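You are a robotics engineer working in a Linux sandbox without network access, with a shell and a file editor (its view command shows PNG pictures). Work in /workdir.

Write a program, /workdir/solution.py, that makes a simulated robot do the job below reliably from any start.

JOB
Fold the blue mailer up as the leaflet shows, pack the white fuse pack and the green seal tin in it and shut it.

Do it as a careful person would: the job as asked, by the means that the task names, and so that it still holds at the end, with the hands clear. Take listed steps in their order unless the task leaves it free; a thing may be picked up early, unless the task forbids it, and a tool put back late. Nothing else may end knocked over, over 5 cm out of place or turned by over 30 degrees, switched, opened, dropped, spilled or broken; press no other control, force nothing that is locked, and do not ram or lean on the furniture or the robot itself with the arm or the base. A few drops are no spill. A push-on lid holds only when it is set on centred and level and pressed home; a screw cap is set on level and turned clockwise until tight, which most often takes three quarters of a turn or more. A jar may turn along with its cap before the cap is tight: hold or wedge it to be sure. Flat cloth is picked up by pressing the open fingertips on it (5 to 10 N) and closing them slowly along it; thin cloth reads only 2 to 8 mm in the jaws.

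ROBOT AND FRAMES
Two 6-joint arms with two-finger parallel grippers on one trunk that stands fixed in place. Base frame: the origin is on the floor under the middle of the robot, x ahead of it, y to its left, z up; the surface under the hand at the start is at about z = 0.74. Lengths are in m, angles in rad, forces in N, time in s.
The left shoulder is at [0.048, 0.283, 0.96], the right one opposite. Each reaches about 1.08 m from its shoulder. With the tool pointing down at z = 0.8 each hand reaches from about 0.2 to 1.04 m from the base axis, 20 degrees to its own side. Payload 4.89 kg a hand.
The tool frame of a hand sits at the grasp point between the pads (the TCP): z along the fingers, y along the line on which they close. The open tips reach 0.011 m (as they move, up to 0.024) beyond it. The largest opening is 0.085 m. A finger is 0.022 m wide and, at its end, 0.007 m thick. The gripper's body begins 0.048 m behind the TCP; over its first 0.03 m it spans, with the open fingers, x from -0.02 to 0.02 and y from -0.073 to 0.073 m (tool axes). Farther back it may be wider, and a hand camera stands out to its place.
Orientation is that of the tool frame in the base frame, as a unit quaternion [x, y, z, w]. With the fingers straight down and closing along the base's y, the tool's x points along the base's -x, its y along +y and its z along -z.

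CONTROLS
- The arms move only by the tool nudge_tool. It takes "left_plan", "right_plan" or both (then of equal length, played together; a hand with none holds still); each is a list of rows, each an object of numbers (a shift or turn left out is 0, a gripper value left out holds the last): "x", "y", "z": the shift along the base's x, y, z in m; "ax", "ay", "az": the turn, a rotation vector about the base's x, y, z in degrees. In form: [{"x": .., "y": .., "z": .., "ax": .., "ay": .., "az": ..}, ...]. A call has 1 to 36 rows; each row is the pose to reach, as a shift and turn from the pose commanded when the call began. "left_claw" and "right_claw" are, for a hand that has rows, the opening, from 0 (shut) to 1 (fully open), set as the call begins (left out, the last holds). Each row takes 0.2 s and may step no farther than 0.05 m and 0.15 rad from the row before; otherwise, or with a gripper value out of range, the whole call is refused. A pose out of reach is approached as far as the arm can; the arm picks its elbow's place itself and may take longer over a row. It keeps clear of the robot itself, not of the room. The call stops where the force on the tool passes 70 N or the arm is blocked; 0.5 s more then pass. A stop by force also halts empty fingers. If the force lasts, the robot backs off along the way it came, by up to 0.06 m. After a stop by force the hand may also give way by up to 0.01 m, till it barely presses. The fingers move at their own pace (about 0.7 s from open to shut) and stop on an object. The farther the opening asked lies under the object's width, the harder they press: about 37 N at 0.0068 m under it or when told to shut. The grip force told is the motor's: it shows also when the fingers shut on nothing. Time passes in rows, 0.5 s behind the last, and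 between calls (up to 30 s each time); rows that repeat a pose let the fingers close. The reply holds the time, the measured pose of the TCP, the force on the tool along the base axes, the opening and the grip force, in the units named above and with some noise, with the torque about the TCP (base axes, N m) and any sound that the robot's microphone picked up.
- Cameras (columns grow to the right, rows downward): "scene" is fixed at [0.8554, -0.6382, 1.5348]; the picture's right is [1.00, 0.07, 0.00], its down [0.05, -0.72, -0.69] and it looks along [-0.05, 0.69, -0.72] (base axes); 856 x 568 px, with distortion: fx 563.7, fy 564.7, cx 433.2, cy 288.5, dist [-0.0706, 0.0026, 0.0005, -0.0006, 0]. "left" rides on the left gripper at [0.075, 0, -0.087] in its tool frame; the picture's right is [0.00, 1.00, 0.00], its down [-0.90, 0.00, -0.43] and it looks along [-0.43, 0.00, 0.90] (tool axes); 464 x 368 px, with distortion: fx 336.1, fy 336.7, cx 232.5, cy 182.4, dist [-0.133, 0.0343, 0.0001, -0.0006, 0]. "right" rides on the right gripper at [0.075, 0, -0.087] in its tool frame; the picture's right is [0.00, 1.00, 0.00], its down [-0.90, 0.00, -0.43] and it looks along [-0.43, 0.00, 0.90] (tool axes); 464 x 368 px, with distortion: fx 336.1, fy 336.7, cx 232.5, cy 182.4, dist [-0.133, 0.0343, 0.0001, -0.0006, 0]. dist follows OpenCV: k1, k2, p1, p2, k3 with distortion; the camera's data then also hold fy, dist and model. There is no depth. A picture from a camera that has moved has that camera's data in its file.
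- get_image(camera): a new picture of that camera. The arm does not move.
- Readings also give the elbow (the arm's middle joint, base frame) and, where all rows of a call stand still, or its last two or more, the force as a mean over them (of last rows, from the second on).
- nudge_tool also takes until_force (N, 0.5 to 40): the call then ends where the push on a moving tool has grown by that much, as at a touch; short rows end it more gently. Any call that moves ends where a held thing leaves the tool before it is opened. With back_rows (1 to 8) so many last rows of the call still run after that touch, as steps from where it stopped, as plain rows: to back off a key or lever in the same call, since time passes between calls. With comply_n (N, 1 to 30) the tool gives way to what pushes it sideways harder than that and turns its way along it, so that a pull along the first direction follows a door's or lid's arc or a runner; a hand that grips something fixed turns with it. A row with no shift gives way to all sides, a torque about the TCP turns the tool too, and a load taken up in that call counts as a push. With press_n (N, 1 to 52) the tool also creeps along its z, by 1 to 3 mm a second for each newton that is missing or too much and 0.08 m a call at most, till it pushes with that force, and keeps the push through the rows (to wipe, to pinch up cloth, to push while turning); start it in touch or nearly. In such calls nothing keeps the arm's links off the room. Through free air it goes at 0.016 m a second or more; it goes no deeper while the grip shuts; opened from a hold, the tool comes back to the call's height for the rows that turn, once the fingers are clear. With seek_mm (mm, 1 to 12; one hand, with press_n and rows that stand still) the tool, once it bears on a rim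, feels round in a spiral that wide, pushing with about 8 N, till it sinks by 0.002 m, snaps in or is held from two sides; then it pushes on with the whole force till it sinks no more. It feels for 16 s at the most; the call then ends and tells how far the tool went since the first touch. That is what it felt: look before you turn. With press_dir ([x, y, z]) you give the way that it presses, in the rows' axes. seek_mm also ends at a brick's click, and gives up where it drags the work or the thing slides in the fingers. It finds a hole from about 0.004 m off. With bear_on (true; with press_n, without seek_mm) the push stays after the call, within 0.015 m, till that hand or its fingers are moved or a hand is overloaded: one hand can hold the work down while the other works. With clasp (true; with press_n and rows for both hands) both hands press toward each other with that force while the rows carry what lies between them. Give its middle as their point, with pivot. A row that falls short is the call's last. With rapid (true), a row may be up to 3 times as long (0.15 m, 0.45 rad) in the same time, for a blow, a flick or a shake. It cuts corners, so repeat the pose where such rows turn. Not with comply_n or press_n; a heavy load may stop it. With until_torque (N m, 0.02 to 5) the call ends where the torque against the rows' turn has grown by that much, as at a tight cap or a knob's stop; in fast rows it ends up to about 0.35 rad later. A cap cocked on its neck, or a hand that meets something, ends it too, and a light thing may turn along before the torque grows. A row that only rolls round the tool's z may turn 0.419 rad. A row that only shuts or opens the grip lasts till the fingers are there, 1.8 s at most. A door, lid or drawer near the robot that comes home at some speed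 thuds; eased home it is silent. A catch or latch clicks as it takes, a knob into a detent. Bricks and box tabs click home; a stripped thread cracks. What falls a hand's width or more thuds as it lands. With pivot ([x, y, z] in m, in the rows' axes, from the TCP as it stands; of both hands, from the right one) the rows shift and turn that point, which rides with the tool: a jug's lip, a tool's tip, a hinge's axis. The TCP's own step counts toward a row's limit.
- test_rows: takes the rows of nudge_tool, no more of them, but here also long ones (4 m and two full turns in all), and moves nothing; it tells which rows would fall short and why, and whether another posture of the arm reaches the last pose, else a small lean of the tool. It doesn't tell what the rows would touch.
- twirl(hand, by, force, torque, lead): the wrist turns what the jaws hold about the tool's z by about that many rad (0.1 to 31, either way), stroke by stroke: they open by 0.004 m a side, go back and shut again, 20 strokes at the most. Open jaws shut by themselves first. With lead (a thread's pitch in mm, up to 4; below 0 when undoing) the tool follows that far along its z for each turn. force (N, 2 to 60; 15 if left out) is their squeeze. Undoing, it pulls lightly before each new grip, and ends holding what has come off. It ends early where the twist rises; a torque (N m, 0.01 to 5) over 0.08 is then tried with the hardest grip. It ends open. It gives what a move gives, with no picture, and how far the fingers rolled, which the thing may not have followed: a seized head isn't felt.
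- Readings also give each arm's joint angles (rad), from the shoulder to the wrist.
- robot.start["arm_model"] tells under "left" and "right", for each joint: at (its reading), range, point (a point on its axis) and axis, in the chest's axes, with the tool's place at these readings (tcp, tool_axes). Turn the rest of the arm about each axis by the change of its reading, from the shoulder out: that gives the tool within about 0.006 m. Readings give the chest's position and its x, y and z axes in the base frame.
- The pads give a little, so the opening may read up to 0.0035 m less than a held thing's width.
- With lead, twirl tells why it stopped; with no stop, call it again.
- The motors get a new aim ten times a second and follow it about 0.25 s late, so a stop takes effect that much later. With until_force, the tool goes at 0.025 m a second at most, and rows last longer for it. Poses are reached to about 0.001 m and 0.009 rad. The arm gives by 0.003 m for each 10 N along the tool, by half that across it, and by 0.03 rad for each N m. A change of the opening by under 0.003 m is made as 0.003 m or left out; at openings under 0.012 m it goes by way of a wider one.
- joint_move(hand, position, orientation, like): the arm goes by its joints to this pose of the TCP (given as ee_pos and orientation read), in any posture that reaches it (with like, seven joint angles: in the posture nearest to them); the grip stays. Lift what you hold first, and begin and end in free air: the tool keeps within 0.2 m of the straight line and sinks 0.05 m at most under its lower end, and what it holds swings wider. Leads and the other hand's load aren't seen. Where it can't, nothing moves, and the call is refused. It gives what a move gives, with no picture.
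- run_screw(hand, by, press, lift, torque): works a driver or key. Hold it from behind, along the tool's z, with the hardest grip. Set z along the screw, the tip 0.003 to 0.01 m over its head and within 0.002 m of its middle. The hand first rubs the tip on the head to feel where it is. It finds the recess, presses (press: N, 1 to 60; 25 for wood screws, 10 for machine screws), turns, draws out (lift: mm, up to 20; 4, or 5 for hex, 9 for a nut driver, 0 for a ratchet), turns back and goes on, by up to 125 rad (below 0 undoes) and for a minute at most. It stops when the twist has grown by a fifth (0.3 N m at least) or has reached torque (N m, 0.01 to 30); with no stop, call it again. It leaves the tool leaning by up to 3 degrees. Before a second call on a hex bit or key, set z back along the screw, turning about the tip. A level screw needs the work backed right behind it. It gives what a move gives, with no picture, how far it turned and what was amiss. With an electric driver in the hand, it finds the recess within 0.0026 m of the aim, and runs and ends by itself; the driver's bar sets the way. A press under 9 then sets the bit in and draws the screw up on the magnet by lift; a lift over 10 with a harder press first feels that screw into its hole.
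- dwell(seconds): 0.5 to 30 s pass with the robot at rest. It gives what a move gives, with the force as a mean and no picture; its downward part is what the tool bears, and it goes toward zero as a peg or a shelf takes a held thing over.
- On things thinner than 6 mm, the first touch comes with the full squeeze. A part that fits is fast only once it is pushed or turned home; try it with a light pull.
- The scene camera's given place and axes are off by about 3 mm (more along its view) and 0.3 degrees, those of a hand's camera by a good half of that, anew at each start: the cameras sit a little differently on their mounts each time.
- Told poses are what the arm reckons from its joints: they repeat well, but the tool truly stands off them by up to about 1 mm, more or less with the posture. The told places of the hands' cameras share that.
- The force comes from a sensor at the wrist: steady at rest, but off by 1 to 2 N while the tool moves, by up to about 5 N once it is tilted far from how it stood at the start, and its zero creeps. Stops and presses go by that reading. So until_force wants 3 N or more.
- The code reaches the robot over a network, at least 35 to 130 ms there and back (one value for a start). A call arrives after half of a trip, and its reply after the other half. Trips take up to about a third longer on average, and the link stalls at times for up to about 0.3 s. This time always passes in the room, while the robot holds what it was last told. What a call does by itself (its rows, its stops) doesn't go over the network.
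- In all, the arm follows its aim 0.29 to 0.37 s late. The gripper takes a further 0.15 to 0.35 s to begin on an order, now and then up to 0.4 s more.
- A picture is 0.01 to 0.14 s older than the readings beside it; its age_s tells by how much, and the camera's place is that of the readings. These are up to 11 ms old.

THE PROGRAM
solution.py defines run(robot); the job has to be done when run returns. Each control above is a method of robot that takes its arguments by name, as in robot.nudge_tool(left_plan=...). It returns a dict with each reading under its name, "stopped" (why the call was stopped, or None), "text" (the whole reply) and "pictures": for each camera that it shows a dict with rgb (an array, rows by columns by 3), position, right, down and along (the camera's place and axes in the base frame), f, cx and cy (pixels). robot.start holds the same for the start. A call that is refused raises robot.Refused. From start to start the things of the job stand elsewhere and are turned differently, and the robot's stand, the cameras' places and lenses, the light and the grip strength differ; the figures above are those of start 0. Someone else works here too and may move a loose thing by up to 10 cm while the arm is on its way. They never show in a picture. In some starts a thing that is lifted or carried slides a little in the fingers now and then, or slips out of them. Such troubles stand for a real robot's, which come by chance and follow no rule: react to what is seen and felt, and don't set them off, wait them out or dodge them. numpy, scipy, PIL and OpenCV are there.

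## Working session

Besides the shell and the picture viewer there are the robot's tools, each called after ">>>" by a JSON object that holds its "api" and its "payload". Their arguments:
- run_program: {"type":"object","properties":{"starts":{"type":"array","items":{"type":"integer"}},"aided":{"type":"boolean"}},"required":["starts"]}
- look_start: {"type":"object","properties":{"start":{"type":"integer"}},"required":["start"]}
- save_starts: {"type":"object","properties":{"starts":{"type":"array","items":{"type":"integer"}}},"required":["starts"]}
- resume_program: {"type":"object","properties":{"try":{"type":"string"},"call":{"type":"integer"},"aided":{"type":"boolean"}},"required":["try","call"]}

Start 0 reads:
clock: 0.0
left_ee_pos: [0.5682, 0.2415, 1.037]
left_orientation: [0.0, 1.0, 0.0, 0.0]
left_contact_force: [0.0, 0.0, 0.0]
left_moment: [0.0, 0.0, 0.0]
left_grip_width: 0.0853
left_finger_force: 0.0
left_joint angles: [0.086, 0.103, 0.0, 1.735, 1.838, 1.571, 0.087]
left_elbow: [0.1029, 0.409, 1.383]
right_ee_pos: [0.6614, -0.2743, 0.9878]
right_orientation: [-0.001, 1.0, -0.001, 0.001]
right_contact_force: [0.0, 0.0, 0.0]
right_moment: [0.0, 0.0, 0.0]
right_grip_width: 0.0853
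right_finger_force: 0.2
right_joint angles: [0.019, 0.325, 0.0, 1.593, 1.918, 1.573, 0.019]
right_elbow: [0.1951, -0.4099, 1.3629]
chest position: [0.0001, -0.0001, 0.96]
chest axes: [[1.0, 0.0, 0.0], [0.0, 1.0, 0.0], [0.0, 0.0, 1.0]]
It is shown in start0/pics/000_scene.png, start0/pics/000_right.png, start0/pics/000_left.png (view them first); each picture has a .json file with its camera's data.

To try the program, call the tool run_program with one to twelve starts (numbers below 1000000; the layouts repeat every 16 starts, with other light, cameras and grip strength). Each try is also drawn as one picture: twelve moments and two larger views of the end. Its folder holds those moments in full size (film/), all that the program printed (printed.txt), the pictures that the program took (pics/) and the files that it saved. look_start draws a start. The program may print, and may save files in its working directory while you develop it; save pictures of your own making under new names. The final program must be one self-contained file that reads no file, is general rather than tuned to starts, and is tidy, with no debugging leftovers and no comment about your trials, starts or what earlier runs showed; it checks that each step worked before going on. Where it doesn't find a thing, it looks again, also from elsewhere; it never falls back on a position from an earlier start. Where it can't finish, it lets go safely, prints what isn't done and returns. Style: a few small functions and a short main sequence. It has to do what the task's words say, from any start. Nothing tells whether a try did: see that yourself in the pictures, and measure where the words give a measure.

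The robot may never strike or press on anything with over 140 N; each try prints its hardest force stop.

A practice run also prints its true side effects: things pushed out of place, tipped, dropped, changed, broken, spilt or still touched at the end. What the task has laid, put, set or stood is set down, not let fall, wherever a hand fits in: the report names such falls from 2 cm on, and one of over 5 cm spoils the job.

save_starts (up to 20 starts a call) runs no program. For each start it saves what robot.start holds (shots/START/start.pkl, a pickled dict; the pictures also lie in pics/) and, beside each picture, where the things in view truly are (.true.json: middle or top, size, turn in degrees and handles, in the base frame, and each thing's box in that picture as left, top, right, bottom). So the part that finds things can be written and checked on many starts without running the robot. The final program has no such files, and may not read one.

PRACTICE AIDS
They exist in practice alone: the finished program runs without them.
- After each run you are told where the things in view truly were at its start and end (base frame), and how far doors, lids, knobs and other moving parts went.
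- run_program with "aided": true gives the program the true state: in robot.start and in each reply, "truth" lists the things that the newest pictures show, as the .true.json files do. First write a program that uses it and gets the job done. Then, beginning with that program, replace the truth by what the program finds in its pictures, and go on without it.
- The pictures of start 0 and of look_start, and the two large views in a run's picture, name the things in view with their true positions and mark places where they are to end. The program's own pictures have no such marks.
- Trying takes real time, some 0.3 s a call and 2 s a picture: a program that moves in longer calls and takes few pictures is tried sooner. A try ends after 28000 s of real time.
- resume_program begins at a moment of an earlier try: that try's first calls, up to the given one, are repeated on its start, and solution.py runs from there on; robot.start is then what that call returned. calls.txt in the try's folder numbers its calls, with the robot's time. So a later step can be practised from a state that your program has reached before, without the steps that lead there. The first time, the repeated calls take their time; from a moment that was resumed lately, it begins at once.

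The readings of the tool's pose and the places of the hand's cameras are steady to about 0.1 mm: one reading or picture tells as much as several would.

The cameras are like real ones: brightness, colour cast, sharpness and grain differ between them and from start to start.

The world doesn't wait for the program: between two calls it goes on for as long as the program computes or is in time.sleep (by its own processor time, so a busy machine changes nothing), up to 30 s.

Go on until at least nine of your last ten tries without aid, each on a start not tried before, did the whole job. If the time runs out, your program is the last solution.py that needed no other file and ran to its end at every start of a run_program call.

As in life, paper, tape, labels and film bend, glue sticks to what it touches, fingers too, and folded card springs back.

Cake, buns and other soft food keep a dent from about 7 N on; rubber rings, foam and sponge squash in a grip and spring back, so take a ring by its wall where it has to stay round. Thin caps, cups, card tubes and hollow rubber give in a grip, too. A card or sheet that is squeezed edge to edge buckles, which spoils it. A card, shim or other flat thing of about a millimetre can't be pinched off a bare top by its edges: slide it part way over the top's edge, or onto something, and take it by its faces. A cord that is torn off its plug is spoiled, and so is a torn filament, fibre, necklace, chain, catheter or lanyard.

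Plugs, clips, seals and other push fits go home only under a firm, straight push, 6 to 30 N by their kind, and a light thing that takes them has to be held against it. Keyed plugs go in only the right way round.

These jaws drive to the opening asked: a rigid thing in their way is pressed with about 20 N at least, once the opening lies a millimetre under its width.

```bash
cd /workdir; ls -laR . | head -50; for f in start0/pics/*.json; do echo $f; cat $f; echo; done; nproc; free -g; python3 -c "import cv2, scipy, numpy; print(cv2.__version__, scipy.__version__, numpy.__version__)"; pip list 2>/dev/null
```

```text
.:
total 16
drwxr-xr-x  4 agent agent 4096 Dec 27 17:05 .
drwxr-xr-x 22 root  root  4096 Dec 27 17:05 ..
drwxr-xr-x  2 agent agent 4096 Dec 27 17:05 pics
drwxr-xr-x  3 agent agent 4096 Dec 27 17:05 start0

./pics:
total 8
drwxr-xr-x 2 agent agent 4096 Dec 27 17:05 .
drwxr-xr-x 4 agent agent 4096 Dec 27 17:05 ..

./start0:
total 12
drwxr-xr-x 3 agent agent 4096 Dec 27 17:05 .
drwxr-xr-x 4 agent agent 4096 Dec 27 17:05 ..
drwxr-xr-x 2 agent agent 4096 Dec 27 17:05 pics

./start0/pics:
total 1036
drwxr-xr-x 2 agent agent   4096 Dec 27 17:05 .
drwxr-xr-x 3 agent agent   4096 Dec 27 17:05 ..
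-rw-r--r-- 1 agent agent    273 Jan  1  1970 000_left.json
-rw-r--r-- 1 agent agent 223859 Jan  1  1970 000_left.png
-rw-r--r-- 1 agent agent    275 Jan  1  1970 000_right.json
-rw-r--r-- 1 agent agent 202605 Jan  1  1970 000_right.png
-rw-r--r-- 1 agent agent    275 Jan  1  1970 000_scene.json
-rw-r--r-- 1 agent agent 607030 Jan  1  1970 000_scene.png
start0/pics/000_left.json
{"position": [0.4932, 0.2413, 1.1243], "right": [-0.0002, 1.0, -0.0004], "down": [0.903, 0.0003, 0.4297], "along": [0.4297, -0.0003, -0.903], "f": 336.1, "cx": 232.5, "cy": 182.4, "fy": 336.7, "dist": [-0.133, 0.0343, 0.0001, -0.0006, 0], "model": "radial", "age_s": 0.032}
start0/pics/000_right.json
{"position": [0.586, -0.2744, 1.0754], "right": [-0.0009, 1.0, -0.0007], "down": [0.9025, 0.0012, 0.4306], "along": [0.4307, -0.0002, -0.9025], "f": 336.1, "cx": 232.5, "cy": 182.4, "fy": 336.7, "dist": [-0.133, 0.0343, 0.0001, -0.0006, 0], "model": "radial", "age_s": 0.033}
start0/pics/000_scene.json
{"position": [0.8554, -0.6382, 1.5348], "right": [0.9976, 0.0689, 0.0], "down": [0.05, -0.7232, -0.6889], "along": [-0.0475, 0.6872, -0.7249], "f": 563.7, "cx": 433.2, "cy": 288.5, "fy": 564.7, "dist": [-0.0706, 0.0026, 0.0005, -0.0006, 0], "model": "radial", "age_s": 0.042}
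2
               total        used        free      shared  buff/cache   available
Mem:               3           0           3           0           0           3
Swap:              0           0           0
4.12.0 1.16.1 2.3.5
```

View /workdir/start0/pics/000_scene.png

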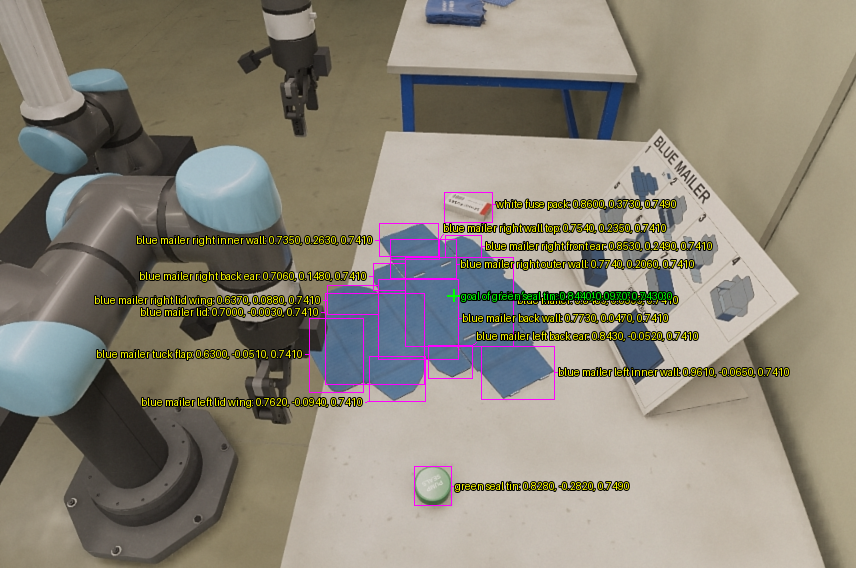

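View /workdir/start0/pics/000_right.png

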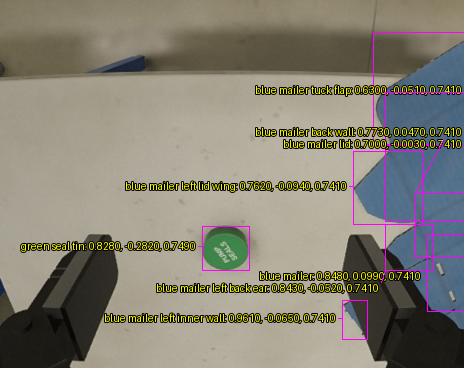

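View /workdir/start0/pics/000_left.png

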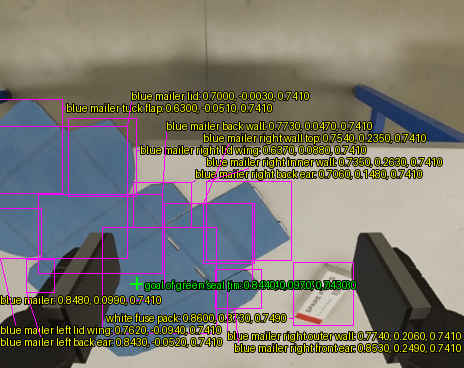

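>>> {"api": "save_starts", "payload": {"starts": [0,1,2,3,4,5,6,7,8,9,10,11,12,13,14,15]}}

```text
shots/0: start.pkl, pics/000_scene.true.json, pics/000_right.true.json, pics/000_left.true.json
shots/1: start.pkl, pics/000_scene.true.json, pics/000_right.true.json, pics/000_left.true.json
shots/2: start.pkl, pics/000_scene.true.json, pics/000_right.true.json, pics/000_left.true.json
shots/3: start.pkl, pics/000_scene.true.json, pics/000_right.true.json, pics/000_left.true.json
shots/4: start.pkl, pics/000_scene.true.json, pics/000_right.true.json, pics/000_left.true.json
shots/5: start.pkl, pics/000_scene.true.json, pics/000_right.true.json, pics/000_left.true.json
shots/6: start.pkl, pics/000_scene.true.json, pics/000_right.true.json, pics/000_left.true.json
shots/7: start.pkl, pics/000_scene.true.json, pics/000_right.true.json, pics/000_left.true.json
shots/8: start.pkl, pics/000_scene.true.json, pics/000_right.true.json, pics/000_left.true.json
shots/9: start.pkl, pics/000_scene.true.json, pics/000_right.true.json, pics/000_left.true.json
shots/10: start.pkl, pics/000_scene.true.json, pics/000_right.true.json, pics/000_left.true.json
shots/11: start.pkl, pics/000_scene.true.json, pics/000_right.true.json, pics/000_left.true.json
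shots/12: start.pkl, pics/000_scene.true.json, pics/000_right.true.json, pics/000_left.true.json
shots/13: start.pkl, pics/000_scene.true.json, pics/000_right.true.json, pics/000_left.true.json
shots/14: start.pkl, pics/000_scene.true.json, pics/000_right.true.json, pics/000_left.true.json
shots/15: start.pkl, pics/000_scene.true.json, pics/000_right.true.json, pics/000_left.true.json
```

```bash
cd /workdir; ls -la shots/0 shots/0/pics; cat shots/0/pics/000_scene.true.json; echo; python3 -c "
import pickle
d=pickle.load(open('shots/0/start.pkl','rb'))
for k,v in d.items():
    if k=='pictures':
        for c,p in v.items(): print(c,{a:(b if a!='rgb' else b.shape) for a,b in p.items()})
    else: print(k,v)
"
```

```text
shots/0:
total 2444
drwxr-xr-x  3 agent agent    4096 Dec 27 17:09 .
drwxr-xr-x 18 agent agent    4096 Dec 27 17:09 ..
drwxr-xr-x  2 agent agent    4096 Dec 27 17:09 pics
-rw-r--r--  1 agent agent 2488149 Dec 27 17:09 start.pkl

shots/0/pics:
total 1016
drwxr-xr-x 2 agent agent   4096 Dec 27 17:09 .
drwxr-xr-x 3 agent agent   4096 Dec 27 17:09 ..
-rw-r--r-- 1 agent agent    273 Jan  1  1970 000_left.json
-rw-r--r-- 1 agent agent 207295 Jan  1  1970 000_left.png
-rw-r--r-- 1 agent agent   3475 Jan  1  1970 000_left.true.json
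-rw-r--r-- 1 agent agent    275 Jan  1  1970 000_right.json
-rw-r--r-- 1 agent agent 193157 Jan  1  1970 000_right.png
-rw-r--r-- 1 agent agent   3336 Jan  1  1970 000_right.true.json
-rw-r--r-- 1 agent agent    275 Jan  1  1970 000_scene.json
-rw-r--r-- 1 agent agent 601139 Jan  1  1970 000_scene.png
-rw-r--r-- 1 agent agent   3541 Jan  1  1970 000_scene.true.json
{"time_s": 0.0, "things": [{"name": "blue mailer", "centre": [0.848, 0.099, 0.741], "size": [0.196, 0.118, 0.003], "yaw": 125.0, "tilt": 0, "foot_top_z": [0.74, 0.743], "box": [405, 257, 513, 346]}, {"name": "white fuse pack", "centre": [0.86, 0.373, 0.749], "size": [0.1, 0.045, 0.019], "yaw": 157.0, "tilt": 0, "foot_top_z": [0.74, 0.759], "box": [444, 192, 492, 222]}, {"name": "blue mailer inside", "top": [0.844, 0.097, 0.743], "size": [0.152, 0.091], "yaw": 125.0}, {"name": "green seal tin", "centre": [0.828, -0.282, 0.749], "size": [0.054, 0.054, 0.018], "yaw": -148.0, "tilt": 0, "foot_top_z": [0.74, 0.758], "box": [414, 466, 451, 505]}, {"name": "blue mailer left lid wing", "centre": [0.762, -0.094, 0.741], "handles": [[0.765, -0.12, 0.741]], "moves": "turns", "axis": [-0.82, -0.57, 0.0], "pivot": [0.751, -0.074, 0.741], "now": 0.0, "shut_open": [90.0, 0.0], "box": [369, 356, 425, 401]}, {"name": "blue mailer tuck flap", "centre": [0.63, -0.051, 0.741], "handles": [[0.613, -0.063, 0.741]], "moves": "turns", "axis": [-0.57, 0.82, 0.0], "pivot": [0.653, -0.035, 0.741], "now": -0.0, "shut_open": [90.0, 0.0], "box": [309, 318, 363, 392]}, {"name": "blue mailer right back ear", "centre": [0.706, 0.148, 0.741], "handles": [[0.697, 0.167, 0.741]], "moves": "turns", "axis": [0.82, 0.57, 0.0], "pivot": [0.719, 0.125, 0.741], "now": 0.0, "shut_open": [90.0, 0.0], "box": [373, 263, 405, 290]}, {"name": "blue mailer right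 inner wall", "centre": [0.735, 0.263, 0.741], "handles": [[0.722, 0.282, 0.741]], "moves": "turns", "axis": [0.82, 0.57, 0.0], "pivot": [0.753, 0.237, 0.741], "now": 0.0, "shut_open": [90.0, 0.0], "box": [379, 223, 438, 256]}, {"name": "blue mailer right lid wing", "centre": [0.637, 0.088, 0.741], "handles": [[0.614, 0.1, 0.741]], "moves": "turns", "axis": [0.82, 0.57, 0.0], "pivot": [0.652, 0.07, 0.741], "now": 0.0, "shut_open": [90.0, 0.0], "box": [327, 285, 378, 314]}, {"name": "blue mailer right wall top", "centre": [0.754, 0.235, 0.741], "moves": "turns", "axis": [0.82, 0.57, 0.0], "pivot": [0.756, 0.232, 0.741], "now": 0.0, "shut_open": [90.0, 0.0], "box": [390, 239, 439, 259]}, {"name": "blue mailer right outer wall", "centre": [0.774, 0.206, 0.741], "moves": "turns", "axis": [0.82, 0.57, 0.0], "pivot": [0.792, 0.18, 0.741], "now": -0.0, "shut_open": [90.0, 0.0], "box": [390, 239, 456, 278]}, {"name": "blue mailer lid", "centre": [0.7, -0.003, 0.741], "moves": "turns", "axis": [-0.57, 0.82, 0.0], "pivot": [0.747, 0.03, 0.741], "now": -0.0, "shut_open": [90.0, 0.0], "box": [325, 293, 424, 384]}, {"name": "blue mailer left back ear", "centre": [0.843, -0.052, 0.741], "handles": [[0.858, -0.066, 0.741]], "moves": "turns", "axis": [-0.82, -0.57, 0.0], "pivot": [0.826, -0.031, 0.741], "now": 0.0, "shut_open": [90.0, 0.0], "box": [428, 345, 472, 378]}, {"name": "blue mailer back wall", "centre": [0.773, 0.047, 0.741], "moves": "turns", "axis": [-0.57, 0.82, 0.0], "pivot": [0.799, 0.065, 0.741], "now": -0.0, "shut_open": [90.0, 0.0], "box": [378, 279, 458, 359]}, {"name": "blue mailer right front ear", "centre": [0.853, 0.249, 0.741], "handles": [[0.838, 0.264, 0.741]], "moves": "turns", "axis": [0.82, 0.57, 0.0], "pivot": [0.869, 0.229, 0.741], "now": -0.0, "shut_open":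 [90.0, 0.0], "box": [445, 235, 481, 257]}, {"name": "blue mailer left inner wall", "centre": [0.961, -0.065, 0.741], "handles": [[0.974, -0.085, 0.741]], "moves": "turns", "axis": [-0.82, -0.57, 0.0], "pivot": [0.943, -0.04, 0.741], "now": 0.0, "shut_open": [90.0, 0.0], "box": [481, 346, 554, 399]}]}
stopped None
text clock: 0.0
left_ee_pos: [0.5682, 0.2415, 1.037]
left_orientation: [0.0, 1.0, 0.0, 0.0]
left_contact_force: [0.0, 0.0, 0.0]
left_moment: [0.0, 0.0, 0.0]
left_grip_width: 0.0853
left_finger_force: 0.0
left_joint angles: [0.086, 0.103, 0.0, 1.735, 1.838, 1.571, 0.087]
left_elbow: [0.1029, 0.409, 1.383]
right_ee_pos: [0.6614, -0.2743, 0.9878]
right_orientation: [-0.001, 1.0, -0.001, 0.001]
right_contact_force: [0.0, 0.0, 0.0]
right_moment: [0.0, 0.0, 0.0]
right_grip_width: 0.0853
right_finger_force: 0.2
right_joint angles: [0.019, 0.325, 0.0, 1.593, 1.918, 1.573, 0.019]
right_elbow: [0.1951, -0.4099, 1.3629]
chest position: [0.0001, -0.0001, 0.96]
chest axes: [[1.0, 0.0, 0.0], [0.0, 1.0, 0.0], [0.0, 0.0, 1.0]]
clock 0.0
left_ee_pos [0.5682, 0.2415, 1.037]
left_orientation [0.0, 1.0, 0.0, 0.0]
left_contact_force [0.0, 0.0, 0.0]
left_moment [0.0, 0.0, 0.0]
left_grip_width 0.0853
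left_finger_force 0.0
left_joint angles [0.086, 0.103, 0.0, 1.735, 1.838, 1.571, 0.087]
left_elbow [0.1029, 0.409, 1.383]
right_ee_pos [0.6614, -0.2743, 0.9878]
right_orientation [-0.001, 1.0, -0.001, 0.001]
right_contact_force [0.0, 0.0, 0.0]
right_moment [0.0, 0.0, 0.0]
right_grip_width 0.0853
right_finger_force 0.2
right_joint angles [0.019, 0.325, 0.0, 1.593, 1.918, 1.573, 0.019]
right_elbow [0.1951, -0.4099, 1.3629]
chest position [0.0001, -0.0001, 0.96]
chest axes [[1.0, 0.0, 0.0], [0.0, 1.0, 0.0], [0.0, 0.0, 1.0]]
scene {'position': array([ 0.8554, -0.6382,  1.5348]), 'right': array([0.9976, 0.0689, 0.    ]), 'down': array([ 0.05  , -0.7232, -0.6889]), 'along': array([-0.0475,  0.6872, -0.7249]), 'f': 563.7, 'cx': 433.2, 'cy': 288.5, 'fy': 564.7, 'dist': array([-0.0706,  0.0026,  0.0005, -0.0006,  0.    ]), 'model': 'radial', 'age_s': 0.042, 'rgb': (568, 856, 3)}
right {'position': array([ 0.586 , -0.2744,  1.0754]), 'right': array([-9.e-04,  1.e+00, -7.e-04]), 'down': array([0.9025, 0.0012, 0.4306]), 'along': array([ 4.307e-01, -2.000e-04, -9.025e-01]), 'f': 336.1, 'cx': 232.5, 'cy': 182.4, 'fy': 336.7, 'dist': array([-1.33e-01,  3.43e-02,  1.00e-04, -6.00e-04,  0.00e+00]), 'model': 'radial', 'age_s': 0.033, 'rgb': (368, 464, 3)}
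left {'position': array([0.4932, 0.2413, 1.1243]), 'right': array([-2.e-04,  1.e+00, -4.e-04]), 'down': array([9.030e-01, 3.000e-04, 4.297e-01]), 'along': array([ 4.297e-01, -3.000e-04, -9.030e-01]), 'f': 336.1, 'cx': 232.5, 'cy': 182.4, 'fy': 336.7, 'dist': array([-1.33e-01,  3.43e-02,  1.00e-04, -6.00e-04,  0.00e+00]), 'model': 'radial', 'age_s': 0.032, 'rgb': (368, 464, 3)}
arm_model {'left': {'at': [0.08639, 0.10315, 0.0, 1.73538, 1.83853, 1.57027, 0.08657], 'range': [[-2.96706, 2.96706], [-1.65806, 1.95477], [0.0, 0.0], [0.03491, 2.86234], [-1.15192, 4.76475], [-2.96706, 2.96706], [-3.05433, 3.05433]], 'point': [[0.06, 0.42, 0.0], [0.0481, 0.2825, 0.0], [0.0481, 0.2825, 0.0], [0.103, 0.4092, 0.4227], [0.4796, 0.3766, 0.319], [0.4687, 0.2501, 0.319], [0.5683, 0.2414, 0.219]], 'axis': [[0.0, 0.0, -1.0], [0.0863, 0.9963, 0.0], [0.0, 0.0, 0.0], [0.0863, 0.9963, 0.0], [-0.0863, -0.9963, 0.0], [0.9963, -0.0863, 0.0], [0.0, 0.0005, 1.0]], 'slides': [False, False, False, False, False, False, False], 'tcp': [0.5683, 0.2414, 0.077], 'tool_axes': [[-1.0, -0.0002, 0.0], [-0.0002, 1.0, -0.0005], [0.0, -0.0005, -1.0]]}, 'right': {'at': [0.01955, 0.32393, 0.0, 1.59314, 1.91794, 1.57184, 0.0185], 'range': [[-2.96706, 2.96706], [-1.65806, 1.95477], [0.0, 0.0], [0.03491, 2.86234], [-1.15192, 4.76475], [-2.96706, 2.96706], [-3.05433, 3.05433]], 'point': [[0.06, -0.42, 0.0], [0.0573, -0.282, 0.0], [0.0573, -0.282, 0.0], [0.1951, -0.4104, 0.4029], [0.5638, -0.4031, 0.2699], [0.5613, -0.2761, 0.2699], [0.6614, -0.2743, 0.17]], 'axis': [[0.0, 0.0, 1.0], [-0.0196, 0.9998, 0.0], [0.0, 0.0, 0.0], [-0.0196, 0.9998, 0.0], [0.0196, -0.9998, 0.0], [-0.9998, -0.0196, -0.0009], [0.0009, -0.001, -1.0]], 'slides': [False, False, False, False, False, False, False], 'tcp': [0.6615, -0.2744, 0.0279], 'tool_axes':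 [[-1.0, -0.0011, -0.0009], [-0.0011, 1.0, -0.001], [0.0009, -0.001, -1.0]]}}
```

View /workdir/shots/0/pics/000_scene.png

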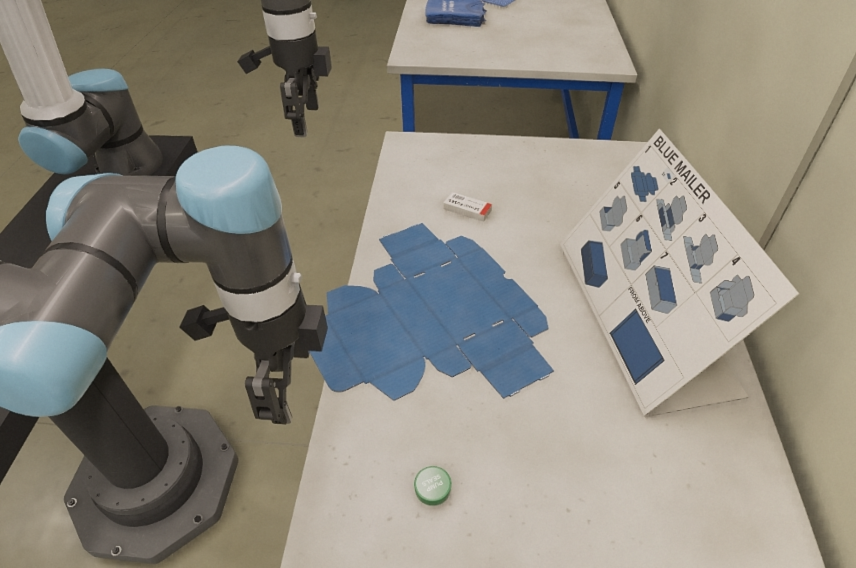

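```bash
cd /workdir; mkdir -p view; python3 -c "
import cv2, numpy as np, json
for g in range(4):
    ims=[cv2.imread(f'shots/{s}/pics/000_scene.png') for s in range(4*g,4*g+4)]
    for i,im in enumerate(ims): cv2.putText(im,str(4*g+i),(10,30),0,1,(0,0,255),2)
    cv2.imwrite(f'view/m{g}.png',np.vstack([np.hstack(ims[:2]),np.hstack(ims[2:])]))
for s in range(16):
    T={}
    for c in ['scene','left','right']:
        for t in json.load(open(f'shots/{s}/pics/000_{c}.true.json'))['things']: T[t['name']]=t
    print(s)
    for n,t in T.items():
        if 'size' in t: print('   ',n,t.get('centre',t.get('top')),t['size'],t['yaw'])
"
```

```text
0
    blue mailer [0.848, 0.099, 0.741] [0.196, 0.118, 0.003] 125.0
    white fuse pack [0.86, 0.373, 0.749] [0.1, 0.045, 0.019] 157.0
    blue mailer inside [0.844, 0.097, 0.743] [0.152, 0.091] 125.0
    green seal tin [0.828, -0.282, 0.749] [0.054, 0.054, 0.018] -148.0
1
    blue mailer [0.876, -0.017, 0.741] [0.196, 0.118, 0.003] 71.0
    white fuse pack [0.774, 0.336, 0.749] [0.1, 0.045, 0.019] 82.0
    blue mailer inside [0.872, -0.016, 0.743] [0.152, 0.091] 71.0
    green seal tin [0.655, -0.207, 0.749] [0.054, 0.054, 0.018] 48.0
2
    blue mailer [0.76, 0.046, 0.741] [0.196, 0.118, 0.003] -66.0
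    white fuse pack [0.774, 0.35, 0.749] [0.1, 0.045, 0.019] 48.0
    blue mailer inside [0.764, 0.048, 0.743] [0.152, 0.091] -66.0
    green seal tin [0.8, -0.289, 0.749] [0.054, 0.054, 0.018] 148.0
3
    blue mailer [0.762, -0.128, 0.741] [0.196, 0.118, 0.003] -49.0
    white fuse pack [0.778, 0.302, 0.749] [0.1, 0.045, 0.019] 98.0
    blue mailer inside [0.765, -0.125, 0.743] [0.152, 0.091] -49.0
    green seal tin [0.804, -0.399, 0.749] [0.054, 0.054, 0.018] -124.0
4
    blue mailer [0.727, 0.085, 0.741] [0.196, 0.118, 0.003] -105.0
    white fuse pack [0.962, 0.362, 0.749] [0.1, 0.045, 0.019] -3.0
    blue mailer inside [0.73, 0.084, 0.743] [0.152, 0.091] -105.0
    green seal tin [0.719, -0.257, 0.749] [0.054, 0.054, 0.018] 127.0
5
    blue mailer [0.772, -0.091, 0.741] [0.196, 0.118, 0.003] -108.0
    white fuse pack [0.659, 0.23, 0.749] [0.1, 0.045, 0.019] -142.0
    blue mailer inside [0.776, -0.092, 0.743] [0.152, 0.091] -108.0
    green seal tin [0.697, -0.495, 0.749] [0.054, 0.054, 0.018] 142.0
6
    blue mailer [0.814, -0.127, 0.741] [0.196, 0.118, 0.003] 140.0
    white fuse pack [0.825, 0.283, 0.749] [0.1, 0.045, 0.019] 8.0
    blue mailer inside [0.811, -0.13, 0.743] [0.152, 0.091] 140.0
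    green seal tin [0.652, -0.491, 0.749] [0.054, 0.054, 0.018] 42.0
7
    blue mailer [0.742, 0.028, 0.741] [0.196, 0.118, 0.003] -112.0
    white fuse pack [0.817, 0.351, 0.749] [0.1, 0.045, 0.019] -121.0
    blue mailer inside [0.745, 0.026, 0.743] [0.152, 0.091] -112.0
    green seal tin [0.814, -0.238, 0.749] [0.054, 0.054, 0.018] 40.0
8
    blue mailer [0.757, -0.009, 0.741] [0.196, 0.118, 0.003] -127.0
    white fuse pack [0.91, 0.285, 0.749] [0.1, 0.045, 0.019] 46.0
    blue mailer inside [0.76, -0.012, 0.743] [0.152, 0.091] -127.0
    green seal tin [0.906, -0.343, 0.749] [0.054, 0.054, 0.018] -154.0
9
    blue mailer [0.868, -0.032, 0.741] [0.196, 0.118, 0.003] 127.0
    white fuse pack [0.705, 0.282, 0.749] [0.1, 0.045, 0.019] 61.0
    blue mailer inside [0.865, -0.035, 0.743] [0.152, 0.091] 127.0
    green seal tin [0.825, -0.389, 0.749] [0.054, 0.054, 0.018] 158.0
10
    blue mailer [0.772, -0.047, 0.741] [0.196, 0.118, 0.003] -142.0
    white fuse pack [0.913, 0.344, 0.749] [0.1, 0.045, 0.019] 168.0
    blue mailer inside [0.774, -0.05, 0.743] [0.152, 0.091] -142.0
    green seal tin [0.653, -0.33, 0.749] [0.054, 0.054, 0.018] -129.0
11
    blue mailer [0.745, 0.027, 0.741] [0.196, 0.118, 0.003] -107.0
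    white fuse pack [0.696, 0.272, 0.749] [0.1, 0.045, 0.019] 47.0
    blue mailer inside [0.748, 0.025, 0.743] [0.152, 0.091] -107.0
    green seal tin [0.741, -0.287, 0.749] [0.054, 0.054, 0.018] 43.0
12
    blue mailer [0.732, 0.022, 0.741] [0.196, 0.118, 0.003] -105.0
    white fuse pack [0.683, 0.366, 0.749] [0.1, 0.045, 0.019] 163.0
    blue mailer inside [0.736, 0.021, 0.743] [0.152, 0.091] -105.0
    green seal tin [0.833, -0.379, 0.749] [0.054, 0.054, 0.018] 125.0
13
    blue mailer [0.75, -0.007, 0.741] [0.196, 0.118, 0.003] -93.0
    white fuse pack [0.749, 0.314, 0.749] [0.1, 0.045, 0.019] 180.0
    blue mailer inside [0.754, -0.007, 0.743] [0.152, 0.091] -93.0
    green seal tin [0.734, -0.315, 0.749] [0.054, 0.054, 0.018] -176.0
14
    blue mailer [0.791, -0.071, 0.741] [0.196, 0.118, 0.003] 27.0
    white fuse pack [0.986, 0.371, 0.749] [0.1, 0.045, 0.019] -4.0
    blue mailer inside [0.789, -0.068, 0.743] [0.152, 0.091] 27.0
    green seal tin [0.72, -0.294, 0.749] [0.054, 0.054, 0.018] 106.0
15
    blue mailer [0.719, 0.039, 0.741] [0.196, 0.118, 0.003] -97.0
    white fuse pack [0.934, 0.32, 0.749] [0.1, 0.045, 0.019] 29.0
    blue mailer inside [0.723, 0.039, 0.743] [0.152, 0.091] -97.0
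    green seal tin [0.795, -0.352, 0.749] [0.054, 0.054, 0.018] 110.0
```

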